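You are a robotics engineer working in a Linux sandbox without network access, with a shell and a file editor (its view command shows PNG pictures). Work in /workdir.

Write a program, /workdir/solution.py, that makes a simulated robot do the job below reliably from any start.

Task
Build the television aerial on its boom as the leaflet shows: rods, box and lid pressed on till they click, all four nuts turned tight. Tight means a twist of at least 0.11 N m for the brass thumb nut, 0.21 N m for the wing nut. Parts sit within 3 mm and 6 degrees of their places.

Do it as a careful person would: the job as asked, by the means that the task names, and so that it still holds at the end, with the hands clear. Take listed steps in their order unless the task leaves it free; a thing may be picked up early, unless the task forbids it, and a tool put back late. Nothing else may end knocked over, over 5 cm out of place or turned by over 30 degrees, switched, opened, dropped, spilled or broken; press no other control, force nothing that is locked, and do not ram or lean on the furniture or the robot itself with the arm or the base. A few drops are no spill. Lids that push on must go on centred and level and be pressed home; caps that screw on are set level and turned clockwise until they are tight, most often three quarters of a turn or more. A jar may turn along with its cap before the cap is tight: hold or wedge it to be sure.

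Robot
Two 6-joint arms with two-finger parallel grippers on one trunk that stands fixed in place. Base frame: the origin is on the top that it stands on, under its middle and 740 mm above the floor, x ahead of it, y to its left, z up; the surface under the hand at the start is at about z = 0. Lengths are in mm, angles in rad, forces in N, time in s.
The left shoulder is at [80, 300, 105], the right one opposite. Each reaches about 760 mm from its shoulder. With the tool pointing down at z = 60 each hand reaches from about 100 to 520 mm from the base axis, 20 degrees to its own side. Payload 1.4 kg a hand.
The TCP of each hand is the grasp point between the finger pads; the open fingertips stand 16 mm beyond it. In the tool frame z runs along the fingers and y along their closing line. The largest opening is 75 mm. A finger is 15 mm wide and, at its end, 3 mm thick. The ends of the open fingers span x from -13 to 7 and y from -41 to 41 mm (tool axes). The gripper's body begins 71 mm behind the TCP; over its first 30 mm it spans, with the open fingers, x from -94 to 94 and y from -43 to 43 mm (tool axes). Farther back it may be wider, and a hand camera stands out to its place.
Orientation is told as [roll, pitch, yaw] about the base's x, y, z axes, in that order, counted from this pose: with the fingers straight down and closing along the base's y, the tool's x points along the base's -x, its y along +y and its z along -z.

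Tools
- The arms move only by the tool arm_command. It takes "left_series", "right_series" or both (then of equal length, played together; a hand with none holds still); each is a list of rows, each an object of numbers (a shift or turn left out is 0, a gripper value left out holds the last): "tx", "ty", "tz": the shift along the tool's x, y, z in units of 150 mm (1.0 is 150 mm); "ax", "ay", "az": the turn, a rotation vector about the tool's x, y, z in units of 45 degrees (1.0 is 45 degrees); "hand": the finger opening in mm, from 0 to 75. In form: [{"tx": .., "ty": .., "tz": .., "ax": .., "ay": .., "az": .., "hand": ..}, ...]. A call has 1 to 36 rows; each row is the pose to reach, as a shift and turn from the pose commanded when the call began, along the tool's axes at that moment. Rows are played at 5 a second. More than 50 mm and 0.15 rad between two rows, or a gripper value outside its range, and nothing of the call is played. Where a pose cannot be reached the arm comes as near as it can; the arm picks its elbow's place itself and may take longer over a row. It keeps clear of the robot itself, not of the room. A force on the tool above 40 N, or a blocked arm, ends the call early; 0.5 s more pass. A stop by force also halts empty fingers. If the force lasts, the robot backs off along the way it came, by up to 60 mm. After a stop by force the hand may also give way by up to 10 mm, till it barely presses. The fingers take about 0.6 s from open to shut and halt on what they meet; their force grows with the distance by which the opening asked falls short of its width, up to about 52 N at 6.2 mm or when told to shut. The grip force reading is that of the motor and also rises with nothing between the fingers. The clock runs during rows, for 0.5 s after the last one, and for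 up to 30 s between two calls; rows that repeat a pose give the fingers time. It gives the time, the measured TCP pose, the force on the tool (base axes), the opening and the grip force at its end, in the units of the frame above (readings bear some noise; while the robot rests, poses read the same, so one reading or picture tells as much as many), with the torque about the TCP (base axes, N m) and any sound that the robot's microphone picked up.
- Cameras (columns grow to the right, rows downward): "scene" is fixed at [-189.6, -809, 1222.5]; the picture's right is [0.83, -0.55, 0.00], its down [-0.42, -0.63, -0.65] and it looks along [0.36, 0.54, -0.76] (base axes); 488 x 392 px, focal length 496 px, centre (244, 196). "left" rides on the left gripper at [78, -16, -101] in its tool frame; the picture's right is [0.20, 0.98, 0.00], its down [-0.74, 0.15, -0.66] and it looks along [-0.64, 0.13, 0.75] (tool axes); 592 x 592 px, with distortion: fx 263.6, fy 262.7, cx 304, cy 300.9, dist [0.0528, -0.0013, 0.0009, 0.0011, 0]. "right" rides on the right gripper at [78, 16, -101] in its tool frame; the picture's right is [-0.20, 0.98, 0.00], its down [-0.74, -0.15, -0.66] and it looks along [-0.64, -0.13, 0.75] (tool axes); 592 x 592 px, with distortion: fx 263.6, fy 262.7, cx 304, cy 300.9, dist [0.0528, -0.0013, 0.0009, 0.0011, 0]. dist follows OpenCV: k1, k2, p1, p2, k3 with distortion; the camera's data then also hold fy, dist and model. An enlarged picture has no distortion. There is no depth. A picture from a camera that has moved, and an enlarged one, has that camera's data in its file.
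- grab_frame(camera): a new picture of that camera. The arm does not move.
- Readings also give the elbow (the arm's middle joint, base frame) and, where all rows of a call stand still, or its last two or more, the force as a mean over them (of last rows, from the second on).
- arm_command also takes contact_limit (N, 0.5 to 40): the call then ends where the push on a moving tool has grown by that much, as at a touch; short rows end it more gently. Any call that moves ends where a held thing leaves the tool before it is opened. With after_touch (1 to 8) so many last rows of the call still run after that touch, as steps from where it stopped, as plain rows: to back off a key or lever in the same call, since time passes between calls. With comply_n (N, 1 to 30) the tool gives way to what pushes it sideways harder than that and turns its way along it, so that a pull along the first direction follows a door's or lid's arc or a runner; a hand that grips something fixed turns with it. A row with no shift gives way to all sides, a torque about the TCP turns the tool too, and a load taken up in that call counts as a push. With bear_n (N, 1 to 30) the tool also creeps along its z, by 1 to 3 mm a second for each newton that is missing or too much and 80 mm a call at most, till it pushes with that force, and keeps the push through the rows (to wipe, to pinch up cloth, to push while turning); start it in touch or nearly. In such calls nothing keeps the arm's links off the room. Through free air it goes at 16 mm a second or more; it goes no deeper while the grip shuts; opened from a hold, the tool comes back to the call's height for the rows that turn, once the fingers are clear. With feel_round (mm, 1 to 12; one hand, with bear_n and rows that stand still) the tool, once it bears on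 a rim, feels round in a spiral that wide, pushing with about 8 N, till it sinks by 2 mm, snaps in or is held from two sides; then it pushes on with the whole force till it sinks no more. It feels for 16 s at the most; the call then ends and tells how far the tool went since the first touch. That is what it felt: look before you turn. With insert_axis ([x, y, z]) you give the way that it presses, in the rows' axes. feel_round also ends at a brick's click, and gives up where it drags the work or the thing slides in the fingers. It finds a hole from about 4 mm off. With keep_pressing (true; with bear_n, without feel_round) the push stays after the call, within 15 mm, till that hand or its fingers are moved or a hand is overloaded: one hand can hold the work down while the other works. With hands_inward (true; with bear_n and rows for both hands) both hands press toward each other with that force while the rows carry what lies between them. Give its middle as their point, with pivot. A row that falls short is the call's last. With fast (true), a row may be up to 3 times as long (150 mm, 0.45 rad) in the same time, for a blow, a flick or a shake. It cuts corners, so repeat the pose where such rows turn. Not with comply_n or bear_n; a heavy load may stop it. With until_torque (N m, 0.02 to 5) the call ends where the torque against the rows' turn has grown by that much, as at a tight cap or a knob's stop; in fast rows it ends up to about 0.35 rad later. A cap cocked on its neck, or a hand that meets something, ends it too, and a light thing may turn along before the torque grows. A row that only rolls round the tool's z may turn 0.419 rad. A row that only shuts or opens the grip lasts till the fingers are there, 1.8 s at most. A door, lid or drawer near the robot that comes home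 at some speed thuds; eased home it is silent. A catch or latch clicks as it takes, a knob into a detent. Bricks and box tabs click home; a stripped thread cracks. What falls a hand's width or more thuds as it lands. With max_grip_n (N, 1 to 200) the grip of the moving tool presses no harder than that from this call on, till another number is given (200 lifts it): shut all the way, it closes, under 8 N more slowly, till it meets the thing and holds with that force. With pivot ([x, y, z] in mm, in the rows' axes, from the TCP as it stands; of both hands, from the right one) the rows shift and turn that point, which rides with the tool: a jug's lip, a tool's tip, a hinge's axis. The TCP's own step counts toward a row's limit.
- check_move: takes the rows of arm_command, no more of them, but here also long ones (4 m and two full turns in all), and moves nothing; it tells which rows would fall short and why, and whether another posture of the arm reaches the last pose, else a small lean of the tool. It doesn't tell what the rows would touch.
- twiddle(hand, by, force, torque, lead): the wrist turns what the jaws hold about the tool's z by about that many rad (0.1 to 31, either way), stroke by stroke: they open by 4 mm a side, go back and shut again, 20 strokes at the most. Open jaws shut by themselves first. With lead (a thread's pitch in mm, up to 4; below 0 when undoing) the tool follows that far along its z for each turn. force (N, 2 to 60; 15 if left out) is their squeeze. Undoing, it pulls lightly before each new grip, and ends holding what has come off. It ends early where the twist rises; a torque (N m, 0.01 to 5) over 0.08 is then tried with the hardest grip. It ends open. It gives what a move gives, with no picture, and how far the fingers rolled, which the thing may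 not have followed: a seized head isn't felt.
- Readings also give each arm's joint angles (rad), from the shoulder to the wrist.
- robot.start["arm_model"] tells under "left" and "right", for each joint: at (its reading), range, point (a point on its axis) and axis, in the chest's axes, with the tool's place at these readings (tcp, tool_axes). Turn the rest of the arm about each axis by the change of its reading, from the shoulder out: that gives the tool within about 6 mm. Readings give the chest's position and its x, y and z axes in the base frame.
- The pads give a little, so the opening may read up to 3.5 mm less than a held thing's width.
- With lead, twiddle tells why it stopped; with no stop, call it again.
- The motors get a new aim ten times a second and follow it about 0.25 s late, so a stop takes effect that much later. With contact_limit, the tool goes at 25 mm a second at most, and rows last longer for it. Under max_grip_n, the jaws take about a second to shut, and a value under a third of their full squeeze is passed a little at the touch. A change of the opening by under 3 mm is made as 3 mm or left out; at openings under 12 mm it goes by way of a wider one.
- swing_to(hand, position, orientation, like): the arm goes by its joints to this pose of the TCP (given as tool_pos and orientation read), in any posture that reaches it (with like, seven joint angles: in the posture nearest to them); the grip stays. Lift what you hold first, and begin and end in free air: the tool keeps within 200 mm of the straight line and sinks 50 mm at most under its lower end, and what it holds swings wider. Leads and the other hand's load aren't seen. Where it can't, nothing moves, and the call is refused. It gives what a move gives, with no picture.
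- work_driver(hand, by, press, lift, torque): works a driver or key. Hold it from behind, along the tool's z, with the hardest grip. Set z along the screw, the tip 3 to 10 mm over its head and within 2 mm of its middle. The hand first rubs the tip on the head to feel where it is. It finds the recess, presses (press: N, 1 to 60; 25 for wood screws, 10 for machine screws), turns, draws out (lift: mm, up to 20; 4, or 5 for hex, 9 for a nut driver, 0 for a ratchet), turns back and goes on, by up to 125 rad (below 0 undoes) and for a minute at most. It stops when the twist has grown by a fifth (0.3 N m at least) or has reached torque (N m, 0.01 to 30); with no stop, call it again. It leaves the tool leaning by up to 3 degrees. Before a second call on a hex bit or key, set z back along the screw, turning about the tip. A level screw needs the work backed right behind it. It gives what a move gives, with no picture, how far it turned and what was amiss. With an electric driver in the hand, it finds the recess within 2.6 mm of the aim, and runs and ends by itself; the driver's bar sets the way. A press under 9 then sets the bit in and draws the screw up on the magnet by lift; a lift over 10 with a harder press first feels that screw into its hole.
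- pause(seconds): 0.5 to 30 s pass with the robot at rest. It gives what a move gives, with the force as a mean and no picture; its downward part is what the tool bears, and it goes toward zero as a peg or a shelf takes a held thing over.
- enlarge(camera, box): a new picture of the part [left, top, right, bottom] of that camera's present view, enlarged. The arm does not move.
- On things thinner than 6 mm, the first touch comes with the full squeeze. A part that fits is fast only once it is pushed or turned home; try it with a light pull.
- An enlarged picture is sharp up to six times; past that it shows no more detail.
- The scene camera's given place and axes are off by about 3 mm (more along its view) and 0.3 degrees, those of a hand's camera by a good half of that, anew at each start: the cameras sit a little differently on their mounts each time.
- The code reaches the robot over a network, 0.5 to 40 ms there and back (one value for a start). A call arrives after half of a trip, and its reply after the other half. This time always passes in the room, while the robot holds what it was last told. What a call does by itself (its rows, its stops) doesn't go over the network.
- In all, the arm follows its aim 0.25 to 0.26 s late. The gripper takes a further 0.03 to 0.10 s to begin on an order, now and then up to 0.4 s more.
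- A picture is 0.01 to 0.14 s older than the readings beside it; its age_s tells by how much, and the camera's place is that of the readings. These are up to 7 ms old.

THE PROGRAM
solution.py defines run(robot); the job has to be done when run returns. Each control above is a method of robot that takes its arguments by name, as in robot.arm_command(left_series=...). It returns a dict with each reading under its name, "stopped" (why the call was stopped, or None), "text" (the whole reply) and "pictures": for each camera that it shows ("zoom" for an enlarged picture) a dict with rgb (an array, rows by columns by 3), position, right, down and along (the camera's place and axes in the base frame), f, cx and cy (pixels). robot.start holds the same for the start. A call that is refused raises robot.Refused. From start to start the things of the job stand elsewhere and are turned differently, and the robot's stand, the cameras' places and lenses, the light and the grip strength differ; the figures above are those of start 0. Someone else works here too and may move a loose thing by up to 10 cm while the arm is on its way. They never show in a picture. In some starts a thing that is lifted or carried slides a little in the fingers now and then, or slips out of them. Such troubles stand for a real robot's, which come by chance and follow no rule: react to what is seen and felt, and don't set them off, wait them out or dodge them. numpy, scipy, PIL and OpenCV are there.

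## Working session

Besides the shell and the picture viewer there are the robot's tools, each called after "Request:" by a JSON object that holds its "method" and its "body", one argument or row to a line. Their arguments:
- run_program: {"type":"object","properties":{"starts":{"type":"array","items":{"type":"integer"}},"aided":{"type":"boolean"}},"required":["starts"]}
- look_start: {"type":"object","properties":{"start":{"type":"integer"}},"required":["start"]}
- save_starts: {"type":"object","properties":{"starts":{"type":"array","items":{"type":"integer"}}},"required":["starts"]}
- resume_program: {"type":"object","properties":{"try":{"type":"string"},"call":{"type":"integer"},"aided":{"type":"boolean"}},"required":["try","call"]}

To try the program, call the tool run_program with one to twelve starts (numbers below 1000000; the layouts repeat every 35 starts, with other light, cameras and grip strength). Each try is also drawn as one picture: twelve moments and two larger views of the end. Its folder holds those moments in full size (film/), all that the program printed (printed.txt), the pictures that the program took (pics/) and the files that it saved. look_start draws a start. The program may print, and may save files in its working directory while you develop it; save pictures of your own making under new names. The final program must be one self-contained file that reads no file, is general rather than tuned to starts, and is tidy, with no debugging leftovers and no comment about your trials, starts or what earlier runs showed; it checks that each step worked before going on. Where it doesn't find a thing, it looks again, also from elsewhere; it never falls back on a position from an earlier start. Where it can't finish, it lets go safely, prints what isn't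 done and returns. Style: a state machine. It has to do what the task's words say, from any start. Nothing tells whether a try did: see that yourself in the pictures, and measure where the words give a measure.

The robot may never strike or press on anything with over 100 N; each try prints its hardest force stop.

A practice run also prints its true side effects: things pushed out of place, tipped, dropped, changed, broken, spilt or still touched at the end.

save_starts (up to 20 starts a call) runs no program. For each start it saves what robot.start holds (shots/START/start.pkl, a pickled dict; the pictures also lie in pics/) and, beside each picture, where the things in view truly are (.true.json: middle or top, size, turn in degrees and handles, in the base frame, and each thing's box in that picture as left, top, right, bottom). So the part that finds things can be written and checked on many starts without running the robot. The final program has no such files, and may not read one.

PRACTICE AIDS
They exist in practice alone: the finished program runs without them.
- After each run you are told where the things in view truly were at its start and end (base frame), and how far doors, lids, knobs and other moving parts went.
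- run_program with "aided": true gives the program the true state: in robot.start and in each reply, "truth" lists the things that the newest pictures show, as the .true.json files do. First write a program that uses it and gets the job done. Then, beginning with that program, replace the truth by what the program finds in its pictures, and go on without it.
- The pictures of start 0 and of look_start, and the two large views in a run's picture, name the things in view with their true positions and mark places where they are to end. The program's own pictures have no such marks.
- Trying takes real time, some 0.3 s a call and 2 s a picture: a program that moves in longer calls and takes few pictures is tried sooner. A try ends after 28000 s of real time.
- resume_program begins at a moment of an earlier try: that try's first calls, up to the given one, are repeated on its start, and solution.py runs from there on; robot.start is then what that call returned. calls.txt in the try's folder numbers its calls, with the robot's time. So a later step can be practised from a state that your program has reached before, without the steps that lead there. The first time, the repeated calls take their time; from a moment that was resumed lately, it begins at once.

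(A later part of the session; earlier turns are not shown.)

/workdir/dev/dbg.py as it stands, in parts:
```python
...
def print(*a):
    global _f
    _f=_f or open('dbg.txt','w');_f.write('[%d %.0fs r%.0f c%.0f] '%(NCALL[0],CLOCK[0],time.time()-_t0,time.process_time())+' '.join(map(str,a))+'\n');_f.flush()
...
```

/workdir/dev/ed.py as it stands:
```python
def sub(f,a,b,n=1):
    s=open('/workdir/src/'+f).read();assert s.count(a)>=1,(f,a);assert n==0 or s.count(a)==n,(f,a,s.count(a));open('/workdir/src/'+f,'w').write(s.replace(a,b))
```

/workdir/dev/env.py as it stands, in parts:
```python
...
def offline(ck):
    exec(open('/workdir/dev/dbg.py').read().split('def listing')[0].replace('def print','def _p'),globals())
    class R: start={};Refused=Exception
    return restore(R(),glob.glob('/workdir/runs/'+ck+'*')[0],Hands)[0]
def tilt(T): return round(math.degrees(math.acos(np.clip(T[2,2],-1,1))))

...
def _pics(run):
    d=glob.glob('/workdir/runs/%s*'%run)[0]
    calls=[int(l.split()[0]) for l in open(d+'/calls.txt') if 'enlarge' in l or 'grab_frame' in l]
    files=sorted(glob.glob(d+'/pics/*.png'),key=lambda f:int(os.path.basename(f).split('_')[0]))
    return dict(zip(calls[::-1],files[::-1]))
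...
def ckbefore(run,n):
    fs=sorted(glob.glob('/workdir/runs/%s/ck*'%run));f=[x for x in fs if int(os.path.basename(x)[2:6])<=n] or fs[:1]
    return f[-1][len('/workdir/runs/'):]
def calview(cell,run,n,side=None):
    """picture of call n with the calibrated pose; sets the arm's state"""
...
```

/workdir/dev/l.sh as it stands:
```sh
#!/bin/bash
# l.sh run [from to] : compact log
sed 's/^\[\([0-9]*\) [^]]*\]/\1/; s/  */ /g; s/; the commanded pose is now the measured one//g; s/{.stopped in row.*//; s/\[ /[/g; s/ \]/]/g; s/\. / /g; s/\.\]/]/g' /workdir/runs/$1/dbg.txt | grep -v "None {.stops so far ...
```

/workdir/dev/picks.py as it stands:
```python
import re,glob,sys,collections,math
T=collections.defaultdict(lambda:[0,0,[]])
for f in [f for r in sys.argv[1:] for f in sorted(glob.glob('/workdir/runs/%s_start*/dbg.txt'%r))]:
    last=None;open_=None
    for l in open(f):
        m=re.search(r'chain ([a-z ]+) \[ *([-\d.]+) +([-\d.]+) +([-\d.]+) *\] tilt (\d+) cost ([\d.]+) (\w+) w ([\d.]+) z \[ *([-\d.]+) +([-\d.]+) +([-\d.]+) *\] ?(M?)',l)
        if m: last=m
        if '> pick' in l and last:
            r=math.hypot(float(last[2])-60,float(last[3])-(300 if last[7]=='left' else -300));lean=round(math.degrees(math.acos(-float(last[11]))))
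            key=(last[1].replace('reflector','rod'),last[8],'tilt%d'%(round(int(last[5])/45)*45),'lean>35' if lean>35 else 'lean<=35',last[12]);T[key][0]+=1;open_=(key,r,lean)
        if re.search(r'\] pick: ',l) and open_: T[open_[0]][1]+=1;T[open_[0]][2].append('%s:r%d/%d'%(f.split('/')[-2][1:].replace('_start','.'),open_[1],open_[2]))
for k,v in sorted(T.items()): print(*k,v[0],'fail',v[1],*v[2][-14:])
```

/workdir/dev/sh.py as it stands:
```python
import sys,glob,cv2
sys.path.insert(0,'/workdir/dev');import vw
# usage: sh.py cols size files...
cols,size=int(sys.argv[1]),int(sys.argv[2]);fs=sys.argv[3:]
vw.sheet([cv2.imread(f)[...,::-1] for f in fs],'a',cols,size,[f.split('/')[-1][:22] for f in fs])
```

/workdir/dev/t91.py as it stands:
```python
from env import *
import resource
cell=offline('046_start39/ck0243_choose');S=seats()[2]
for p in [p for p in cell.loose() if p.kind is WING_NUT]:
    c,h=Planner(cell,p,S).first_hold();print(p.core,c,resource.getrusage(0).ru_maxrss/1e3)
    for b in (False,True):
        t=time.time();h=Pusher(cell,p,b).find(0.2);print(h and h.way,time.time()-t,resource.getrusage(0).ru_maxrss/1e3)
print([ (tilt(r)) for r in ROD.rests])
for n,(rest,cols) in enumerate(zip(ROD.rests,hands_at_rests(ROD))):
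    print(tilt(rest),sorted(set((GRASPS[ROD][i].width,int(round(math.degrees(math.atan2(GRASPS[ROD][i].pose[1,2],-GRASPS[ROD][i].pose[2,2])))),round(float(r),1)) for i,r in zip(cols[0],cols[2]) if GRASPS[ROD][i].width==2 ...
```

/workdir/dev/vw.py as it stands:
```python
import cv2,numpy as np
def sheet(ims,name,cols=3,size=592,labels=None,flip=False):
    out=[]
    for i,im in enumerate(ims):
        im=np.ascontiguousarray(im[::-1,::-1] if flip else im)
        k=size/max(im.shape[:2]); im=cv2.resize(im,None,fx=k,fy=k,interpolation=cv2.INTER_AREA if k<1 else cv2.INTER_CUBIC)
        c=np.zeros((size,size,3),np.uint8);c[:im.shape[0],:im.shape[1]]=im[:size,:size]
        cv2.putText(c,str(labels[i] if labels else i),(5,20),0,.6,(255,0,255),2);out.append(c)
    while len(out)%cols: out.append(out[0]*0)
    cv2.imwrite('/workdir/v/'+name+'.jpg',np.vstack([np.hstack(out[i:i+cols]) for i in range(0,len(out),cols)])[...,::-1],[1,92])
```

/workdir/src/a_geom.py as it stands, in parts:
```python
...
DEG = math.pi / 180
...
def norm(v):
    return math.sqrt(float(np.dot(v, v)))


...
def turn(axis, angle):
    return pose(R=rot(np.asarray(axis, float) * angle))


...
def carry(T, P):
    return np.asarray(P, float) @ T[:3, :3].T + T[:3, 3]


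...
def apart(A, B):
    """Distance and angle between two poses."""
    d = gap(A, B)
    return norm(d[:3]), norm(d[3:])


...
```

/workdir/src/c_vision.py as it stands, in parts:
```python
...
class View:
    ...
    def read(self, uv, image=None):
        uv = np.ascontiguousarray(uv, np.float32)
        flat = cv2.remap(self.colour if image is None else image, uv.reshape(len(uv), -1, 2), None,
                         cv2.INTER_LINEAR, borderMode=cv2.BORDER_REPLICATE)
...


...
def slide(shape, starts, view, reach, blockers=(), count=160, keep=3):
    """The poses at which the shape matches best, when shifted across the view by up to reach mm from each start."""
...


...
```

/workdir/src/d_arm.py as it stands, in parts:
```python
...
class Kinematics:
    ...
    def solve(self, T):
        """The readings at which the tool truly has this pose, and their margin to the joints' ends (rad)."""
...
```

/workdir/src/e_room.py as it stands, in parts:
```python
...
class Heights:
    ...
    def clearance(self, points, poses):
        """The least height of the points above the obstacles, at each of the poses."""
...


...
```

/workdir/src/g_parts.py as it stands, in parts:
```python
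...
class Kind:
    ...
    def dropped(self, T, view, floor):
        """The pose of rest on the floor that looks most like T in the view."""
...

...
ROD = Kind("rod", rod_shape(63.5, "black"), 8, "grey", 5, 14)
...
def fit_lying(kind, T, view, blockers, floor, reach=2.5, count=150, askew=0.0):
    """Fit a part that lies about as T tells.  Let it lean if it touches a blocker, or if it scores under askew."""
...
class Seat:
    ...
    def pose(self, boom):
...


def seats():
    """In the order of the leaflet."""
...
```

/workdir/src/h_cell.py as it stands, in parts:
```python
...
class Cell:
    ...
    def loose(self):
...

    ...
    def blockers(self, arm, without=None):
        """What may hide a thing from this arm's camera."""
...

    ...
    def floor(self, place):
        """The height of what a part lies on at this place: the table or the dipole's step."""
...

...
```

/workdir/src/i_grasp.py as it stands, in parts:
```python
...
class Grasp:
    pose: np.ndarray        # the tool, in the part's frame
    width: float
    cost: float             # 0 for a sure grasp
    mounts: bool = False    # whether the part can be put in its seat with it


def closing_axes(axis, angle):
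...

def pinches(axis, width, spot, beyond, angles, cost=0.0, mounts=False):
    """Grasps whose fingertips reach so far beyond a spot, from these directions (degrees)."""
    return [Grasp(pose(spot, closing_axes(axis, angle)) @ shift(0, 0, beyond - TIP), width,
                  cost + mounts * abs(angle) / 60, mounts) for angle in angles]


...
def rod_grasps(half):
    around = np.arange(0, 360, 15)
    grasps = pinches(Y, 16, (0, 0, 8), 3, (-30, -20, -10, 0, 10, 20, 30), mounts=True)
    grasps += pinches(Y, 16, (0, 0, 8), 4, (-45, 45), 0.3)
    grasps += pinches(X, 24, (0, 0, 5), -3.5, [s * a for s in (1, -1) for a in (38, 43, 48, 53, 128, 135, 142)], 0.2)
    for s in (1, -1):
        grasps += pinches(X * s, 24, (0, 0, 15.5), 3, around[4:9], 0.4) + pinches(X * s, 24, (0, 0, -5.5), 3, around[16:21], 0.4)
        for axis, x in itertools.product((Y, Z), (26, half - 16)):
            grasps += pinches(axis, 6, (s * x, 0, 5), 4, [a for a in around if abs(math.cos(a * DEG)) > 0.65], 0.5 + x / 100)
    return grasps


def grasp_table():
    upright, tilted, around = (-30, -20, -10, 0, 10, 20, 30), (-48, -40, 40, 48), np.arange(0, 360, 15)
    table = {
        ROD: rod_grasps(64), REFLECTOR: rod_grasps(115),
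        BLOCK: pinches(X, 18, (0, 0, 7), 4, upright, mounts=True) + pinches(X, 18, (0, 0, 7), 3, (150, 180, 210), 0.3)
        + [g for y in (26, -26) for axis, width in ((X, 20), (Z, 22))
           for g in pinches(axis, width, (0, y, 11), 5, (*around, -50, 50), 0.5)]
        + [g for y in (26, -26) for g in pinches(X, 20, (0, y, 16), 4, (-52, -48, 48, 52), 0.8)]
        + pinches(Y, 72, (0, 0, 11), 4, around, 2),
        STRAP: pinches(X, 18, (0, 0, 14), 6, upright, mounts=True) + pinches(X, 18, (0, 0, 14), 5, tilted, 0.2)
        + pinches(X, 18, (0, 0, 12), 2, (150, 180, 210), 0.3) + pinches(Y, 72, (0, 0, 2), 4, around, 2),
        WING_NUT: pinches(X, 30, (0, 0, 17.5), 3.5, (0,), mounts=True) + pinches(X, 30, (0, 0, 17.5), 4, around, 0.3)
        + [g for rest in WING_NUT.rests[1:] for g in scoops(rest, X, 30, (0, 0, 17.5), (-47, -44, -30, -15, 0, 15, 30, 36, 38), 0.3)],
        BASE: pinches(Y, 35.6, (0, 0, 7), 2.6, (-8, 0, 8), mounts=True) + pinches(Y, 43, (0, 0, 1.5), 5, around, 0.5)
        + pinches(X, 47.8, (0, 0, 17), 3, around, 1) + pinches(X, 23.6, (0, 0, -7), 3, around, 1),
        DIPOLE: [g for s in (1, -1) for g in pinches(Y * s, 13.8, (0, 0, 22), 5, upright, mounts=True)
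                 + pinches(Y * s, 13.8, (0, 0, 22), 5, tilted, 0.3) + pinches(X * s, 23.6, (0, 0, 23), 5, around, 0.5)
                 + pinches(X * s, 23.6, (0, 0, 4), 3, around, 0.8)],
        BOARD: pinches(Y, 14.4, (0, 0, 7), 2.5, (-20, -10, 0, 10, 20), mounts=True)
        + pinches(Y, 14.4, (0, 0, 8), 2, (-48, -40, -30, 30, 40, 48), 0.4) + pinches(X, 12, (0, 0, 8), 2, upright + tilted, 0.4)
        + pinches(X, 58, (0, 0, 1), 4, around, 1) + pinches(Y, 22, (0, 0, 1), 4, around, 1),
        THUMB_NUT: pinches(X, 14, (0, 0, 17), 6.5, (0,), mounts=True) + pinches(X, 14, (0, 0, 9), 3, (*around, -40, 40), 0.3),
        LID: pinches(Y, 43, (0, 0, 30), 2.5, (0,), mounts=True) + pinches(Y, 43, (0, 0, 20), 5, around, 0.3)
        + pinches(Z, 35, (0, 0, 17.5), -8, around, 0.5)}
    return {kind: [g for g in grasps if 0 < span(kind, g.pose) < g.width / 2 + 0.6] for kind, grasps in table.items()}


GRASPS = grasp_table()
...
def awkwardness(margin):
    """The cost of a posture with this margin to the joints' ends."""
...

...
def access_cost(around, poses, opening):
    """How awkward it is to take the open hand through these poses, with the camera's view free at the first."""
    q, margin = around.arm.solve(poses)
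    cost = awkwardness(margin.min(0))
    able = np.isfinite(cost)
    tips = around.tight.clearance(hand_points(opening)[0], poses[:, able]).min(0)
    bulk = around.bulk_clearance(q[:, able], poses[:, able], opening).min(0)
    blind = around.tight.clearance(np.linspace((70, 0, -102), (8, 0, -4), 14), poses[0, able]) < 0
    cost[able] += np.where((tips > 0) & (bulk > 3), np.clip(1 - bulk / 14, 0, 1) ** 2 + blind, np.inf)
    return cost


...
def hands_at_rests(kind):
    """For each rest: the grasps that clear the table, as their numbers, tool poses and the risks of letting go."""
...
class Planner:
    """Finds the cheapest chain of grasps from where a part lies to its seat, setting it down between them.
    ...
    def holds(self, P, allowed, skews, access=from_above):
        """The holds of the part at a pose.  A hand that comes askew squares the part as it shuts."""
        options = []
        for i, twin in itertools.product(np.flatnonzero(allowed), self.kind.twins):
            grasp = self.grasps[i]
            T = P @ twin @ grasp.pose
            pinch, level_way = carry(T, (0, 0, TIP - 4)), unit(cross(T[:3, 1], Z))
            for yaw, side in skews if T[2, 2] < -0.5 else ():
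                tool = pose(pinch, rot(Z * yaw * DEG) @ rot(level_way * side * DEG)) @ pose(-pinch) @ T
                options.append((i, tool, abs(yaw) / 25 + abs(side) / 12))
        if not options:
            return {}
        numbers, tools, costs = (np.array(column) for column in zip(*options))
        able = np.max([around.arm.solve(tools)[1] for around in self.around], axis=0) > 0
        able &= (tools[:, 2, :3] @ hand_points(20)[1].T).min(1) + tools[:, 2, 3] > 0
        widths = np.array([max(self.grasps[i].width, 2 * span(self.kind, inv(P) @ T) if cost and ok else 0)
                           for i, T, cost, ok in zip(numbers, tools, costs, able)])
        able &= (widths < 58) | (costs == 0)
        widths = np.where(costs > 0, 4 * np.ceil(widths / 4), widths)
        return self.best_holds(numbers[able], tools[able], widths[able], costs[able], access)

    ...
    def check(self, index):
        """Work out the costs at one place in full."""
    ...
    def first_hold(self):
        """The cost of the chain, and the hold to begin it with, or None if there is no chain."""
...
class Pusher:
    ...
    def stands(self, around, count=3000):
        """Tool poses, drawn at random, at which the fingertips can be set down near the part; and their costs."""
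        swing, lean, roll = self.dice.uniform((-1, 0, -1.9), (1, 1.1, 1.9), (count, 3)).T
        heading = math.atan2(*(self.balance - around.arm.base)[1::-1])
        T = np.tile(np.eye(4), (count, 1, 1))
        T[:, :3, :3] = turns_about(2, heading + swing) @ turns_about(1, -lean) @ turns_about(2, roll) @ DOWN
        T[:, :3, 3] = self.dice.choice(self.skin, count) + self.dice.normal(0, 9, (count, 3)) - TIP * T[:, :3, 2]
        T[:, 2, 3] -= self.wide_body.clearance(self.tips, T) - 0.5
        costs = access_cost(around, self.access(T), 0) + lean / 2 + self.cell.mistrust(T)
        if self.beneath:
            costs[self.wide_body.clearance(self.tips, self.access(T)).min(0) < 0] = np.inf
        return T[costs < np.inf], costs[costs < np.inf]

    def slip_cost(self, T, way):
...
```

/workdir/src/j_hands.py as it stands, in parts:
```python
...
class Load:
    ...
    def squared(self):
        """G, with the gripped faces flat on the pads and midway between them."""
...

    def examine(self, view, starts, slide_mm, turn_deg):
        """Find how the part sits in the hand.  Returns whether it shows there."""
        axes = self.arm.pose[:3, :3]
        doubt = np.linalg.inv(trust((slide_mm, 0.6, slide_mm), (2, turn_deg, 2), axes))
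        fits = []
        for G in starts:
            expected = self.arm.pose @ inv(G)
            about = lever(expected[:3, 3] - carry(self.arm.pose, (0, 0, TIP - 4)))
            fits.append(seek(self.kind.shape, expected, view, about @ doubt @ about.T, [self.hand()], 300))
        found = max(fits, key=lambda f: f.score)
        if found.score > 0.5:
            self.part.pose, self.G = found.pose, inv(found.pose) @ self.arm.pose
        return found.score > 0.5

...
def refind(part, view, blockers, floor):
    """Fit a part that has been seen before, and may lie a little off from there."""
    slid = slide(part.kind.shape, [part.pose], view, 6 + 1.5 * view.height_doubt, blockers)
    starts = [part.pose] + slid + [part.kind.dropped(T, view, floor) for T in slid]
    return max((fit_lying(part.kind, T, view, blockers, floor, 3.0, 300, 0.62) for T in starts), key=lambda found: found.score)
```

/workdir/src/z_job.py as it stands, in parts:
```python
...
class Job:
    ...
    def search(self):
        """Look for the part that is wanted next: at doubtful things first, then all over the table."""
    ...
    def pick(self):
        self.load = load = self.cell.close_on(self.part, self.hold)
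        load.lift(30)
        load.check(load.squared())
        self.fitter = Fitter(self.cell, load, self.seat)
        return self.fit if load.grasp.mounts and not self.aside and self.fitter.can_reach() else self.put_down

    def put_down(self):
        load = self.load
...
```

```bash
cd /workdir; export OMP_NUM_THREADS=1 OPENBLAS_NUM_THREADS=1; python - <<'E'
exec(open('dev/ed.py').read())
sub('i_grasp.py','''    q, margin = around.arm.solve(poses)
    cost = awkwardness(margin.min(0))
''','''    if poses.shape[1] > 200:
        return np.concatenate([access_cost(around, half, opening) for half in np.array_split(poses, 2, axis=1)])
    q, margin = around.arm.solve(poses)
    cost = awkwardness(margin.min(0))
''')
sub('i_grasp.py','''        if self.beneath:
            costs[self.wide_body.clearance(self.tips, self.access(T)).min(0) < 0] = np.inf
        return T[costs < np.inf], costs[costs < np.inf]
''','''        T, costs = T[costs < np.inf], costs[costs < np.inf]
        free = self.wide_body.clearance(self.tips, self.access(T)).min(0) >= (0 if self.beneath else -np.inf)
        return T[free], costs[free]
''')
sub('i_grasp.py','''pinches(X, 24, (0, 0, 5), -3.5,''','''pinches(X, 24, (0, 0, 4.6), -3.5,''')
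E
python dev/t91.py; cat src/a_geom.py | sed -n 1,110p
```

```text
[ 505.38 -217.93    3.33] inf 149.776
None 0.027709484100341797 149.776
None 0.0646963119506836 185.908
[ 371.74 -156.13    5.94] 5.880939702946312 233.528
[ 45.   -77.94   0.  ] 2.2897400856018066 345.02
[ 45.   -77.94   0.  ] 7.7289323806762695 444.68
[0, 90, 180]
0 [(24, -60, 2.4), (24, 60, 2.4)]
90 [(24, -120, 0.0), (24, -75, 0.0), (24, -60, 0.0), (24, 60, 0.0), (24, 75, 0.0), (24, 120, 0.0)]
180 [(24, -120, 2.5), (24, 120, 2.5)]
import collections
import contextlib
import copy
import functools
import itertools
import math
from dataclasses import dataclass, field

import cv2
import numpy as np
from scipy.spatial import ConvexHull
from scipy.spatial.transform import Rotation

# ---------------------------------------------------------------------------
# Rigid motions (4 x 4 matrices, mm and rad)
# ---------------------------------------------------------------------------

X, Y, Z = np.eye(3)
DEG = math.pi / 180
DOWN = np.diag([-1.0, 1.0, -1.0])          # tool axes at orientation [0, 0, 0]


def norm(v):
    return math.sqrt(float(np.dot(v, v)))


def unit(v):
    return np.asarray(v, float) / max(norm(v), 1e-12)


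def cross(a, b):
    return np.array([a[1] * b[2] - a[2] * b[1], a[2] * b[0] - a[0] * b[2], a[0] * b[1] - a[1] * b[0]])


def rot(v):
    """Rotation matrix of a rotation vector."""
    return cv2.Rodrigues(np.array(v, float))[0]


def rotvec(R):
    return Rotation.from_matrix(R).as_rotvec()


def pose(p=(0, 0, 0), R=None):
    T = np.eye(4)
    T[:3, 3] = p
    if R is not None:
        T[:3, :3] = R
    return T


def shift(x, y, z):
    return pose((x, y, z))


def turn(axis, angle):
    return pose(R=rot(np.asarray(axis, float) * angle))


def inv(T):
    return pose(-T[:3, :3].T @ T[:3, 3], T[:3, :3].T)


def carry(T, P):
    return np.asarray(P, float) @ T[:3, :3].T + T[:3, 3]


def carry_all(poses, P):
    """The points, carried by each of a stack of poses."""
    rows = poses[..., :3, :]
    return (rows.reshape(-1, 4) @ np.c_[P, np.ones(len(P))].T).reshape(*rows.shape[:-1], len(P)).swapaxes(-1, -2)


def nudge(T, d):
    """T shifted by d[:3] and turned by d[3:] about its own origin, along the outer axes."""
    return pose(T[:3, 3] + d[:3], rot(d[3:]) @ T[:3, :3])


def gap(A, B):
    """The nudge that takes A to B."""
    return np.r_[B[:3, 3] - A[:3, 3], rotvec(B[:3, :3] @ A[:3, :3].T)]


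def lever(arm):
    """Turns a nudge about one point into the same nudge about the point that lies arm beyond it."""
    M = np.eye(6)
    M[:3, 3:] = np.cross(np.eye(3), arm).T
    return M


def apart(A, B):
    """Distance and angle between two poses."""
    d = gap(A, B)
    return norm(d[:3]), norm(d[3:])


def angle_between(a, b):
    return math.atan2(norm(cross(a, b)), float(np.dot(a, b)))


def wrap(a):
    return (a + math.pi) % (2 * math.pi) - math.pi


# ---------------------------------------------------------------------------
# Shapes: unions of convex pieces, with the edges that a camera can see
# ---------------------------------------------------------------------------

class Piece:
    """A convex solid.  An edge is a row of: two ends, two face normals, a crease flag."""
```

```bash
cd /workdir; export OMP_NUM_THREADS=1 OPENBLAS_NUM_THREADS=1; python - <<'E'
exec(open('dev/ed.py').read())
sub('i_grasp.py','''pinches(X, 24, (0, 0, 4.6), -3.5,''','''pinches(X, 24, (0, 0, 4.6), -3.7,''')
E
cat > dev/t92.py <<'E'
from env import *
for n,(rest,cols) in enumerate(zip(ROD.rests,hands_at_rests(ROD))):
    print(tilt(rest),sorted(set((GRASPS[ROD][i].width,int(round(math.degrees(math.atan2(GRASPS[ROD][i].pose[1,2],-GRASPS[ROD][i].pose[2,2])))),round(float(r),1)) for i,r in zip(cols[0],cols[2]) if GRASPS[ROD][i].width==24)))
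cell=offline('046_start7/ck1940_choose');S=seats()[-1]
for p in [p for p in cell.loose() if p.kind is ROD]:
    c,h=Planner(cell,p,S).first_hold();print(p.core,tilt(p.pose),c,h and (h.grasp.width,h.tool[:3,2]))
E
python dev/t92.py; python dev/picks.py 046 | tail -40
```

```text
0 [(24, -60, 2.4), (24, -53, 0.1), (24, -48, 0.0), (24, -43, 0.0), (24, -38, 0.0), (24, 38, 0.0), (24, 43, 0.0), (24, 48, 0.1), (24, 53, 2.3), (24, 60, 2.4)]
90 [(24, -142, 2.1), (24, -135, 0.0), (24, -128, 0.0), (24, -120, 0.0), (24, -75, 0.0), (24, -60, 0.0), (24, -53, 0.0), (24, -48, 0.0), (24, -43, 2.2), (24, -38, 2.3), (24, 38, 2.1), (24, 43, 0.0), (24, 48, 0.0), (24, 53, 0.0), (24, 60, 0.0), (24, 75, 0.0), (24, 120, 0.0), (24, 128, 0.0), (24, 135, 2.1), (24, 142, 2.4)]
180 [(24, -142, 0.0), (24, -135, 2.1), (24, -128, 2.3), (24, -120, 2.5), (24, 120, 2.5), (24, 128, 2.1), (24, 135, 0.0), (24, 142, 0.0)]
[ 333.92 -376.16   12.52] 179 7.32468047896787 (24, array([-0.04, -0.62, -0.78]))
board 12 tilt0 lean<=35  1 fail 0
board 12 tilt0 lean>35  1 fail 0
board 14.4 tilt0 lean<=35 M 12 fail 0
box base 23.6 tilt135 lean<=35  1 fail 0
box base 23.6 tilt135 lean>35  1 fail 0
box base 35.6 tilt0 lean<=35 M 17 fail 2 46.11:r491/8 46.11:r491/8
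box base 43 tilt0 lean<=35  3 fail 0
box base 43 tilt0 lean>35  2 fail 0
box base 47.8 tilt0 lean<=35  1 fail 0
box base 47.8 tilt0 lean>35  3 fail 0
box base 47.8 tilt45 lean<=35  1 fail 0
clamp block 18 tilt0 lean<=35 M 12 fail 0
clamp block 20 tilt0 lean<=35  1 fail 0
clamp block 20 tilt0 lean>35  2 fail 0
clamp block 72 tilt0 lean<=35  1 fail 0
dipole 13.8 tilt0 lean<=35 M 14 fail 0
dipole 23.6 tilt0 lean<=35  1 fail 0
lid 43 tilt0 lean<=35  2 fail 0
lid 43 tilt0 lean<=35 M 14 fail 0
lid 43 tilt0 lean>35  3 fail 0
rod 16 tilt0 lean<=35 M 106 fail 0
rod 24 tilt90 lean<=35  32 fail 0
rod 24 tilt90 lean>35  100 fail 4 46.11:r552/47 46.17:r520/42 46.40:r574/37 46.40:r503/46
rod 6 tilt90 lean<=35  25 fail 0
rod 6 tilt90 lean>35  1 fail 0
strap 18 tilt0 lean<=35 M 12 fail 0
strap 18 tilt0 lean>35  1 fail 0
thumb nut 14 tilt0 lean<=35  1 fail 0
thumb nut 14 tilt0 lean<=35 M 27 fail 1 46.18:r175/0
thumb nut 14 tilt0 lean>35  1 fail 0
wing nut 30 tilt0 lean<=35 M 22 fail 0
wing nut 30 tilt90 lean<=35  15 fail 1 46.10:r253/11
wing nut 30 tilt90 lean>35  29 fail 4 46.13:r360/42 46.37:r374/43 46.49:r201/43 46.49:r211/43
```

```bash
cd /workdir; cat > dev/jam.py <<'E'
import glob,re,sys
for d in sorted(sum([glob.glob('runs/%s*'%r) for r in sys.argv[1:]],[])):
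    try: L=open(d+'/dbg.txt').read().splitlines()
    except: continue
    w=None
    for i,l in enumerate(L):
        m=re.search(r'chain (.*?) \[.*tilt (\d+) cost (\S+) \w+ w (\S+)',l)
        if m: w=float(m.group(4));k=m.group(1);t=m.group(2);c=m.group(3)
        m=re.search(r'held .* G \[(.*)\] gap (\S+)',l)
        if m and w and '> pick' in ' '.join(L[i-5:i]):
            g=float(m.group(2))
            if g>w+1.5:
                nxt=[x.split('] ',1)[1][:60] for x in L[i+1:i+14] if re.search(r'\] (\w+: |> choose)',x)][:1]
                print(d[5:],l.split()[0],k,'t',t,'c',c,'w',w,'gap',g,'G',' '.join(m.group(1).split()[3:]),nxt)
E
python dev/jam.py 035 037 046
```

```text
035_start16 [663 box base t 0 c 0.13 w 35.6 gap 41.6 G 0.1 0. 0.1 []
035_start16 [754 board t 0 c 1.94 w 14.4 gap 20.8 G -0.3 -0.7 -0.2 []
035_start17 [584 box base t 0 c 0.40 w 35.6 gap 38.8 G -5.3 0.1 0.9 []
035_start4 [914 box base t 0 c 0.24 w 35.6 gap 38.6 G -2.1 -0.4 0.1 ['> choose box base']
035_start4 [935 box base t 0 c 0.24 w 35.6 gap 41.6 G 0.2 -0. 0.1 []
035_start4 [1717 reflector t 89 c 4.14 w 24.0 gap 32.0 G 22.1 -0.8 23.6 ['put_down: the left arm was stopped on its way: stopped in ro']
035_start4 [2433 rod t 90 c 3.67 w 24.0 gap 32.0 G -28.9 -0.5 -27.4 ['> choose rod']
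035_start8 [729 box base t 0 c 1.19 w 35.6 gap 41.6 G -0.1 0.5 0.2 []
037_start0 [706 board t 1 c 0.33 w 14.4 gap 20.9 G -0.2 -0.3 0.1 []
037_start0 [1916 rod t 89 c 3.43 w 24.0 gap 34.4 G 32.4 -1.2 28.8 ['> choose rod']
037_start10 [801 box base t 1 c 0.15 w 35.6 gap 39.2 G -6.5 0.2 1.3 ['> choose box base']
037_start12 [634 box base t 0 c 0.13 w 35.6 gap 41.6 G 0.9 0.2 0. ['press: the box base has not clicked']
037_start3 [803 box base t 0 c 0.00 w 35.6 gap 39.0 G -6.9 0.7 0.2 ['> choose box base']
046_start10 [621 box base t 0 c 0.14 w 35.6 gap 39.2 G -9.8 -0. 1.5 ['> choose box base']
046_start10 [648 box base t 0 c 0.02 w 35.6 gap 38.8 G -5.8 0.1 0.1 []
046_start10 [1315 lid t 0 c 2.55 w 43.0 gap 44.8 G -7.3 -0.6 5.5 ['> choose lid']
046_start11 [762 box base t 0 c 1.98 w 35.6 gap 41.6 G -0.3 -0.4 0.3 ['press: the box base has not clicked']
046_start11 [827 box base t 0 c 0.00 w 35.6 gap 41.6 G -0.3 0.2 0.1 []
046_start11 [1930 rod t 89 c 4.57 w 24.0 gap 34.3 G 29.5 -0.5 28.4 ['> choose rod']
046_start13 [623 box base t 0 c 0.00 w 35.6 gap 38.8 G -5.6 0.3 0.1 ['fit: the left arm was stopped on its way: stopped in row 5 (']
046_start13 [722 box base t 0 c 0.00 w 35.6 gap 41.5 G 0.4 0.2 0.2 []
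046_start13 [1733 rod t 90 c 4.52 w 24.0 gap 35.0 G -27.5 -0.5 38.7 ['> choose rod']
046_start17 [693 box base t 0 c 0.47 w 35.6 gap 41.6 G 0.4 -0.3 -0. []
046_start18 [599 box base t 0 c 0.04 w 35.6 gap 41.4 G -0.2 0.2 0.2 []
046_start37 [737 box base t 0 c 0.00 w 35.6 gap 41.6 G 0.3 0.3 0.2 []
046_start37 [1740 rod t 90 c 3.66 w 24.0 gap 34.6 G -24.4 -1.2 35.4 ['put_down: a move with the rod was stopped: stopped in row 6 ']
046_start40 [1041 box base t 1 c 2.38 w 35.6 gap 39.2 G 9.5 -5.6 0.6 ['> choose box base']
046_start40 [2247 rod t 89 c 4.97 w 24.0 gap 34.9 G -26.1 -0.4 32.9 ['pick: the rod does not show in the hand']
046_start40 [2248 rod t 89 c 4.97 w 24.0 gap 34.9 G -26.1 -0.4 32.9 ['pick: the rod does not show in the hand']
046_start40 [2298 rod t 89 c 4.17 w 24.0 gap 34.9 G -21. -2.7 35.7 ['> choose rod']
046_start51 [841 board t 0 c 1.56 w 14.4 gap 20.8 G -0.2 0.2 0.4 []
046_start7 [615 box base t 0 c 0.13 w 35.6 gap 41.3 G -0.3 -0.2 0.6 []
046_start7 [1218 rod t 89 c 3.03 w 24.0 gap 32.3 G 20.6 0.3 21. ['> choose rod']
046_start7 [1650 rod t 89 c 4.24 w 24.0 gap 34.6 G -23.2 -0.6 40.4 ['put_down: the right arm was stopped on its way: stopped in r']
```

```bash
cd /workdir; for r in 035 037 046; do grep -h "held box base" runs/${r}_*/dbg.txt | sed 's/.*G \[/[/' | awk '{$1=$1};1' ; done | sort -t' ' -k9 | awk '{print}' | grep -E "gap (3[3-9]|4[01])" | python -c "
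import sys,re
R=[]
for l in sys.stdin:
    v=[float(x) for x in re.findall(r'-?\d+\.?\d*',l)];R.append((v[-1],v[2],v[3]))
R.sort(key=lambda r:r[1]);print(' | '.join('%.0f z%.1f'%r[:2] for r in R))"; cat src/k_mount.py
```

```text
35 z-2.9 | 35 z-2.1 | 35 z-2.0 | 35 z-1.3 | 35 z-1.3 | 35 z-1.1 | 35 z-1.1 | 42 z-1.1 | 35 z-1.0 | 35 z-1.0 | 35 z-1.0 | 35 z-0.9 | 42 z-0.8 | 35 z-0.8 | 35 z-0.6 | 35 z-0.5 | 35 z-0.4 | 35 z-0.4 | 35 z-0.2 | 35 z-0.1 | 35 z-0.1 | 42 z-0.1 | 35 z-0.0 | 35 z0.0 | 39 z0.1 | 41 z0.1 | 39 z0.2 | 42 z0.3 | 42 z0.5 | 42 z0.7 | 42 z0.8 | 42 z0.8 | 42 z0.9 | 39 z0.9 | 41 z0.9 | 42 z1.0 | 39 z1.2 | 42 z1.4 | 42 z1.4 | 39 z1.5 | 42 z1.5 | 39 z1.6 | 42 z1.6 | 39 z1.7 | 42 z1.8 | 39 z2.3 | 42 z2.7
# ---------------------------------------------------------------------------
# Bringing a held part onto its seat
# ---------------------------------------------------------------------------

FIRST_ROLL = -1.75                           # rad: the wrist's roll when it begins to turn a nut


class Search:
    """How likely the way in lies at each offset from where the pictures show it."""
    GRID = np.stack(np.mgrid[-3:3.1:0.25, -3:3.1:0.25], -1).reshape(-1, 2)
    CATCH = 0.9                              # mm by which a part may miss, and still go in

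    def __init__(self):
        self.odds = (1 + (self.GRID ** 2).sum(1) / 2) ** -2.5

    def catches(self, across, axes=(1, 1)):
        return 0.85 / (1 + (np.linalg.norm((self.GRID - across) * axes, axis=-1) / self.CATCH) ** 6)

    def best(self):
        return self.GRID[np.argmax(self.catches(self.GRID[:, None]) @ self.odds)]

    def missed(self, across, axes=(1, 1)):
        self.odds = self.odds * (1 - self.catches(across, axes))


class Fitter:
    """Is guided by pictures that show both the part and what it goes on.  boom is the boom's pose as this arm meets it."""

    def __init__(self, cell, load, seat):
        self.cell, self.load, self.arm, self.seat, self.boom = cell, load, load.arm, seat, cell.boom
        self.twin, self.arm.heard = np.eye(4), ""
        self.landed = None                   # the offset at which the part has last been stopped

    def can_reach(self):
        """Choose which way round the part goes on.  Returns whether the hand can take it there, held as it is."""
        seat, twins = self.seat, self.load.kind.twins
        if seat.fixing == "screws":
            twins = [turn(Z, yaw * DEG) for yaw in range(0, 360, 5)]
        lowest = 0.0 if seat.fixing == "clicks" else 2.5
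        tools = np.array([seat.pose(self.cell.boom) @ shift(0, 0, lowest) @ twin @ self.load.G for twin in twins])
        costs = access_cost(self.cell.obstacles(self.arm), from_above(tools, seat.entry + 5, 20), self.load.opening)
        if seat.fixing == "screws":
            costs += 5 * np.abs(self.arm.roll(self.arm.solve(tools)[0]) - FIRST_ROLL)
        self.twin = twins[np.argmin(costs)]
        return np.isfinite(costs.min())

    def tool_at(self, height):
        """The tool's pose with the part so high above its seat."""
        return self.seat.pose(self.boom) @ shift(0, 0, height) @ self.twin @ self.load.G

    def offset(self):
        """The nudge of the part's key point from its place, along the boom's axes."""
        key = shift(*self.seat.key)
        return gap(key, inv(self.seat.pose(self.boom)) @ self.arm.pose @ inv(self.load.G) @ inv(self.twin) @ key)

    @property
    def height(self):
        return self.offset()[2]

    def slopes(self):
        """How the offset changes with each joint."""
        key = carry(self.load.part.pose @ inv(self.twin), self.seat.key)
        return np.kron(np.eye(2), self.boom[:3, :3].T) @ lever(key - self.arm.pose[:3, 3]) @ self.arm.jacobian(self.arm.q)

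    def find_boom(self, view, doubt, guide=None):
        hidden_by = [(self.load.kind.shape, self.load.part.pose), self.load.hand()]
        found = self.cell.find_boom_at(self.seat, view, self.boom, doubt, hidden_by, guide)
        self.boom = self.boom if found is None else found
        return found is not None

    def look_close(self, doubt_mm=1.2):
        seat = np.clip(self.load.kind.skin, (-42, -42, -15), (42, 42, 0))
        if self.load.kind in (BASE, REFLECTOR, ROD):
            seat = np.r_[seat, [(0, -50, 0), (0, 42, 0)]]
        view = self.arm.look(np.r_[self.load.close_up(), carry(self.seat.pose(self.boom), seat)], 1.1)
        if not self.load.examine(view, [self.load.G], 0.6, 1.0):
            self.load.check()
        on_base = self.load.kind in (DIPOLE, BOARD, THUMB_NUT)
        if doubt_mm > 2 or not on_base:
            self.find_boom(view, trust((doubt_mm, doubt_mm, 0.1), 0.1))
        if on_base:
            self.find_boom(view, trust((1.0, 1.0, 0.1), 0.1), BASE)

    def hover(self):
        """Carry the part to above its seat, and look at both."""
        points = carry(self.seat.pose(self.boom), self.load.kind.skin)
        self.load.carry_to(self.tool_at(max(self.seat.entry + 14, 8 - self.cell.obstacles(self.arm).loose.above(points).min())))
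        self.load.check()
        if not any(self.find_boom(self.arm.look(), trust(mm, 0.6)) for mm in (2.0, 5.0)):
            raise Trouble("the boom does not show under the hand")

    def steer(self, across, height):
        """Move the key point by the fewest joints: the wrist's for the side, the shoulder's for the height."""
        off, J = self.offset(), self.slopes()
        miss = np.r_[np.subtract(across, off[:2]), height - off[2], -off[5]]
        miss[2:] *= np.abs(miss[2:]) > (1.2, 0.009 if self.seat.fixing != "screws" else np.inf)
        joints = [3, 4] + [1] * bool(miss[2]) + [5] * bool(miss[3])
        rows = [0, 1] + [2] * bool(miss[2]) + [5] * bool(miss[3])
        steps = np.zeros(6)
        steps[joints] = np.linalg.solve(J[np.ix_(rows, joints)], miss[np.minimum(rows, 3)])
        self.load.moved(self.arm.inch(steps))
        return np.abs(steps).max() > JUMP / 2

    def shoulder_step(self, height):
        """The shoulder alone raises or lowers the part nearly on its line."""
        return np.eye(6)[1] * (height - self.height) / self.slopes()[2, 1]

    def line_up(self, across):
        """Hold the part just above its entry, so that it will come down this far beside the middle."""
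        entry = self.seat.entry
        for doubt_mm in (2.5, 1.2, 1.2, 1.2, 1.2):
            self.look_close(doubt_mm)
            off, drift = self.offset(), self.slopes()[:2, 1] / self.slopes()[2, 1]
            if norm(off[3:5]) > 0.06:
                self.load.move(self.tool_at(entry + 3.5), step_mm=4, step_rad=0.03)
                continue
            close = norm(off[:2] - (off[2] - entry) * drift - across) < 0.45 and off[2] > entry
            if close and (abs(off[5]) < 0.015 or self.seat.fixing == "screws") or not self.steer(across + 2.5 * drift, entry + 2.5):
                return

    def caught(self, height):
        """Whether the part has been stopped above this height, and stays there when the hand feels round for the way in."""
        def too_high():
            self.look_close()
            return self.height > height and "snap" not in self.arm.heard

        if not too_high():
            return False
        self.landed = self.offset()
        self.arm.feel_round()
        self.load.moved(None)
        return too_high()

    def enter(self):
        """Get the part onto its studs or into its hole, and down to its stop.

        A picture tells depth worst.  Where the part stays on the entry's rim, its height is known from that touch."""
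        entry, stop, lifted, search = self.seat.entry, self.seat.stop, 0.0, Search()
        for _ in range(8):
            self.load.move(self.tool_at(entry + 3), step_mm=3, step_rad=0.03)
            self.line_up(search.best())
            self.load.moved(self.arm.follow(self.arm.q + np.outer((0.5, 1), self.shoulder_step(entry - 5.5))))
            if self.caught(entry - 2.8):
                lift = np.clip(lifted + self.landed[2] + 0.4 - entry, -2, 2) - lifted
                sight = carry(self.arm.pose, self.arm.mount[:3, 3]) - self.seat.pose(self.boom)[:3, 3] - entry * Z
                self.boom, lifted = pose(sight * lift / sight[2]) @ self.boom, lifted + lift
                search.missed(self.landed[:2] - (sight * lift / sight[2])[:2])
                continue
            if self.height > stop + 1 and "snap" not in self.arm.heard:
                self.load.move(self.tool_at(stop - 2), step_mm=3)
            if not self.caught(stop + 2.8):
                return
            search.missed(self.landed[:2], (0, 1) if self.seat.fixing == "clicks" else (1, 1))
        raise Trouble(f"the {self.load.kind.name} does not go on")

    def press(self):
        """Returns whether the part has clicked home."""
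        return "snap" in self.arm.heard or self.arm.press(self.tool_at(self.height))
```

```bash
cd /workdir; export OMP_NUM_THREADS=1 OPENBLAS_NUM_THREADS=1; python - <<'E'
exec(open('dev/ed.py').read())
sub('i_grasp.py','''    mounts: bool = False    # whether the part can be put in its seat with it
''','''    mounts: bool = False    # whether the part can be put in its seat with it
    skew: float = 45.0      # degrees: from how far askew the fingers square the part as they shut
''')
sub('i_grasp.py','''def pinches(axis, width, spot, beyond, angles, cost=0.0, mounts=False):''','''def pinches(axis, width, spot, beyond, angles, cost=0.0, mounts=False, skew=45.0):''')
sub('i_grasp.py','''cost + mounts * abs(angle) / 60, mounts) for''','''cost + mounts * abs(angle) / 60, mounts, skew) for''')
sub('i_grasp.py','''(38, 43, 48, 53, 128, 135, 142)], 0.2)''','''(38, 43, 48, 53, 128, 135, 142)], 0.2, skew=30)''')
sub('i_grasp.py','''        grasps += pinches(X * s, 24, (0, 0, 15.5), 3, around[4:9], 0.4) + pinches(X * s, 24, (0, 0, -5.5), 3, around[16:21], 0.4)
''','''        grasps += pinches(X * s, 24, (0, 0, 15.5), 3, around[4:9], 0.4, skew=30)
        grasps += pinches(X * s, 24, (0, 0, -5.5), 3, around[16:21], 0.4, skew=30)
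''')
sub('i_grasp.py','''            for yaw, side in skews if T[2, 2] < -0.5 else ():
''','''            for yaw, side in [skew for skew in skews if abs(skew[0]) <= grasp.skew and T[2, 2] < -0.5]:
''')
sub('i_grasp.py','pinches(Y, 35.6, (0, 0, 7), 2.6,','pinches(Y, 35.6, (0, 0, 7), 1.3,')
sub('j_hands.py','''    def examine(self''','''    @property
    def cocked(self):
        """Whether the fingers hold the part by its corners."""
        return apart(self.G, self.squared())[1] > 4.5 * DEG and self.width > self.grasp.width + 3

    def examine(self''')
sub('z_job.py','''        load.check(load.squared())
        self.fitter''','''        load.check(load.squared())
        if load.cocked:
            self.cell.failed_holds.append(self.hold.tool)
            return self.put_back
        self.fitter''')
sub('j_hands.py','''    """Fit a part that has been seen before, and may lie a little off from there."""
    slid = slide(part.kind.shape, [part.pose], view, 6 + 1.5 * view.height_doubt, blockers)
    starts = [part.pose] + slid + [part.kind.dropped(T, view, floor) for T in slid]
    return max((fit_lying(part.kind, T, view, blockers, floor, 3.0, 300, 0.62) for T in starts), key=lambda found: found.score)
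''','''    """Fit a part that has been seen before, and may lie a little off from there, or even on another of its sides."""
    def best_near(T):
        slid = slide(kind.shape, [T], view, 6 + 1.5 * view.height_doubt, blockers)
        starts = [T] + slid + [kind.dropped(T, view, floor) for T in slid]
        return max((fit_lying(kind, T, view, blockers, floor, 3.0, 300, 0.62) for T in starts), key=lambda found: found.score)

    kind = part.kind
    first = best_near(part.pose)
    flips = [first.pose @ pose(kind.core) @ turn(axis, angle * DEG) @ pose(-kind.core)
             for axis, angle in ((X, 90), (X, 180), (X, -90), (Y, 180)) if first.score < 0.72]
    others = [best_near(kind.dropped(T, view, floor)) for T in flips]
    return max([first] + [found for found in others if found.score > max(first.score + 0.08, 0.7)], key=lambda found: found.score)
''')
E
grep -h -c "refind" runs/046_*/dbg.txt | tr '\n' ' '; for d in runs/046_*; do grep "refind" $d/dbg.txt | python -c "
import sys,re
for l in sys.stdin:
    m=re.search(r'\[(\d+) .*refind (.*?) (\d\.\d+) moved',l)
    if float(m.group(3))<0.72: print('$d'[5:],m.group(1),m.group(2),m.group(3),end=' | ')
"; done
```

```text
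39 45 46 48 43 47 3 49 46 39 46 64 046_start10 391 wing nut 0.67 | 046_start10 394 wing nut 0.71 | 046_start10 415 wing nut 0.71 | 046_start10 1367 reflector 0.7 | 046_start11 1307 reflector 0.66 | 046_start11 1505 rod 0.68 | 046_start11 1711 rod 0.71 | 046_start13 413 wing nut 0.71 | 046_start13 688 box base 0.67 | 046_start13 1202 reflector 0.68 | 046_start13 1286 rod 0.7 | 046_start13 1378 rod 0.69 | 046_start13 1424 rod 0.68 | 046_start13 1506 rod 0.17 | 046_start13 1830 rod 0.71 | 046_start17 297 wing nut 0.58 | 046_start17 346 wing nut 0.63 | 046_start17 1117 reflector 0.7 | 046_start17 1785 rod 0.7 | 046_start18 157 clamp block 0.7 | 046_start18 232 wing nut 0.67 | 046_start18 581 box base 0.69 | 046_start18 1279 reflector 0.63 | 046_start18 1550 rod 0.69 | 046_start18 1976 rod 0.71 | 046_start37 285 wing nut 0.42 | 046_start37 288 wing nut 0.63 | 046_start37 474 wing nut 0.61 | 046_start37 816 board 0.71 | 046_start37 1371 rod 0.66 | 046_start37 1829 rod 0.71 | 046_start39 185 clamp block 0.71 | 046_start40 170 clamp block 0.02 | 046_start40 329 wing nut 0.7 | 046_start40 870 box base 0.68 | 046_start40 1025 box base 0.7 | 046_start40 1151 dipole 0.62 | 046_start40 1832 rod 0.67 | 046_start40 2271 rod 0.7 | 046_start49 201 strap 0.15 | 046_start49 204 strap 0.17 | 046_start49 268 wing nut 0.57 | 046_start49 507 wing nut 0.64 | 046_start49 733 dipole 0.68 | 046_start49 1236 reflector 0.67 | 046_start49 1440 rod 0.71 | 046_start49 1498 rod 0.71 | 046_start49 1549 rod 0.68 | 046_start51 1243 reflector 0.71 | 046_start51 1293 reflector 0.71 | 046_start51 1340 rod 0.69 | 046_start51 1613 rod 0.71 | 046_start51 1751 rod 0.7 | 046_start6 233 wing nut 0.69 | 046_start6 247 wing nut 0.68 | 046_start6 269 wing nut 0.67 | 046_start6 460 wing nut 0.71 | 046_start6 463 wing nut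 0.6 | 046_start6 477 wing nut 0.68 | 046_start6 499 wing nut 0.62 | 046_start6 1288 reflector 0.67 | 046_start6 1462 rod 0.7 | 046_start7 275 wing nut 0.63 | 046_start7 437 wing nut 0.71 | 046_start7 440 wing nut 0.67 | 046_start7 1237 rod 0.68 | 046_start7 1803 rod 0.66 | 046_start7 1890 rod 0.69 | 046_start7 1940 rod 0.51 | 
```

```bash
cd /workdir; export OMP_NUM_THREADS=1 OPENBLAS_NUM_THREADS=1; cat > dev/t93.py <<'E'
from env import *
import re
rf=refind;n_all=0
for d in sorted(glob.glob('/workdir/runs/046_*')):
    run=os.path.basename(d)
    for l in open(d+'/dbg.txt'):
        m=re.search(r'\[(\d+) .*refind (.*?) (\d\.\d+) moved',l)
        if not m or float(m.group(3))>=0.72: continue
        n=int(m.group(1));cell=offline(ckbefore(run,n))
        name=os.path.basename(env_pics(run)[n]) if False else None
        v,arm=calview(cell,run+'',n)
        ps=[p for p in cell.loose() if p.kind.name==m.group(2)]
        if not ps: continue
        p=min(ps,key=lambda p:norm(p.core-carry(arm.pose,(0,0,55))));v.height_doubt=arm.height_doubt;arm.opening=45
        t=time.time();f=rf(p,v,cell.blockers(arm),cell.floor(p.core));n_all+=1
        if abs(tilt(f.pose)-tilt(p.pose))>25 or apart(f.pose,p.pose)[1]>0.8: print(run,n,m.group(2),m.group(3),'->%.2f'%f.score,'tilt',tilt(p.pose),tilt(f.pose),'%.1fs'%(time.time()-t))
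print(n_all,time.time()-t)
E
sed -i "s#'/workdir/runs/%s\*'%run#'/workdir/runs/%s'%run if os.path.isdir('/workdir/runs/'+run) else '/workdir/runs/%s*'%run#" dev/env.py; python dev/t93.py
```

```text
046_start37 816 board 0.71 ->0.86 tilt 0 178 0.4s
046_start7 440 wing nut 0.67 ->0.79 tilt 107 88 0.4s
046_start7 1803 rod 0.66 ->0.76 tilt 1 179 0.6s
68 0.09148979187011719
```

```bash
cd /workdir; W=170 dev/l.sh 046_start37 812 860 | head -30; W=170 dev/l.sh 046_start7 434 462 | head -24; python dev/sh.py 3 500 runs/046_start37/d0816*hover* runs/046_start7/d0440*hover* runs/046_start7/d1803*hover*
```

```text
812 > check_seat dipole
813 at_seat [-1.4 0.1 1.2 -1.1 2 0.3] [0.71, 0.84, 0.8, 0.81]
813 > tick_off dipole
813 true T[330, 181, 45] -90 0
813 > choose dipole
813 chain board [632 411 3] tilt 0 cost 3.23 left w 12 z [0.49 -0.07 -0.87] 
813 > approach board
816 refind board 0.71 moved [-1.11 -3.62 -1.58 -0.49 -0.62 -0.39] vs rest [-1.43 -0.26 -0.42]
816 hold.follow [-1.11 -3.62 -1.58 -0.49 -0.62 -0.39] floor -1.6 score 0.81
816 > pick board
818 hold.follow [0.2 3.34 -0.24 0.12 0.45 0.01] floor -1.8 score 0.92
826 settled [0.83 -0.51 4.37] -> [0.62 0.26 0.31 0.24 -0.04 -0.14] calls 7 F [9 2.1 2.5]
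829 held board True [0.94, 0.94] G [2.8 -0.3 -1.2 -0.3 -2 0.1] gap 10.9
829 > put_down board
829 dest ([190.0, 120.0, 0.0], 0)
836 true T[194, 119, 7] -180 0
836 > choose board
836 chain board [190 120 3] tilt 0 cost 0.00 left w 14.4 z [0 0 -1] M
836 > approach board
839 refind board 0.95 moved [2.09 -1.53 1.87 -0.37 0.12 0.51] vs rest [1.87 -0.37 0.11]
839 hold.follow [2.09 -1.53 1.87 -0.37 0.12 0.51] floor 1.7 score 0.93
839 > pick board
841 hold.follow [-0.11 0.39 -1.47 0.21 0.25 -0.07] floor 0.2 score 0.93
842 settled [-0.13 0.7 -0.39] -> [-0.13 0.7 -0.39 0.32 0.11 0.25] calls 0 F [0.7 -0.2 -0.2]
845 held board True [0.94, 0.94] G [1.1 -0.3 1.1 -0.4 0.2 -0.1] gap 13.2
845 > fit board
849 look 0.94 [0.4 -0 2.2 -0.2 -0.1 -0.1] guide 0.84 [0 -1.2 0.2] off [-0.1 0.8 29.2 0.5 0.5 0.4] T[329, 164, 80] -90 1
850 SPOIL [0.93 -1.77]
851 look 0.96 [0.4 -0 2.4 -0.1 -0.2 0] guide 0.74 [-0.4 0.5 0.2] off [-1.7 -0.4 14 0.3 0.5 -0.1] T[328, 163, 65] -90 0
851 look 0.96 [0.4 -0 2.4 -0.1 -0.2 0] guide 0.96 [-0.3 0.5 0.2] off [-1.8 -0.4 14 0.2 0.5 -0.1] T[328, 163, 65] -90 0
437 refind wing nut 0.71 moved [6.02 1.39 0.32 21.31 -6.45 5.88] vs rest [-2.25 -1.07 1.93]
437 hold.follow [6.02 1.39 0.32 21.31 -6.45 5.88] floor -2.0 score 0.35
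437 > choose wing nut
437 chain wing nut [395 -83 6] tilt 107 cost 4.09 right w 30 z [0.56 0.37 -0.75] 
437 > approach wing nut
440 refind wing nut 0.67 moved [-3.45 2.18 -0.57 1.04 -1.95 0.98] vs rest [-0.83 -0.04 -0.04]
440 hold.follow [-3.45 2.18 -0.57 1.04 -1.95 0.98] floor -0.8 score 0.35
440 > pick wing nut
451 settled [-1.15 2.39 1.07] -> [0.2 -0.18 0.98 -0.16 -0.21 -0.52] calls 8 F [-0.2 0.3 0]
454 held wing nut True [0.95, 0.95] G [2.2 -0.1 -2.3 -0.2 -2.8 1] gap 29.1
454 > put_down wing nut
454 dest ([115.0, 100.0, 2.0], 18)
461 true T[330, 283, 68] 171 0
461 > choose wing nut
461 chain wing nut [113 101 9] tilt 0 cost 0.00 left w 30 z [0 0 -1] M
461 > approach wing nut
```

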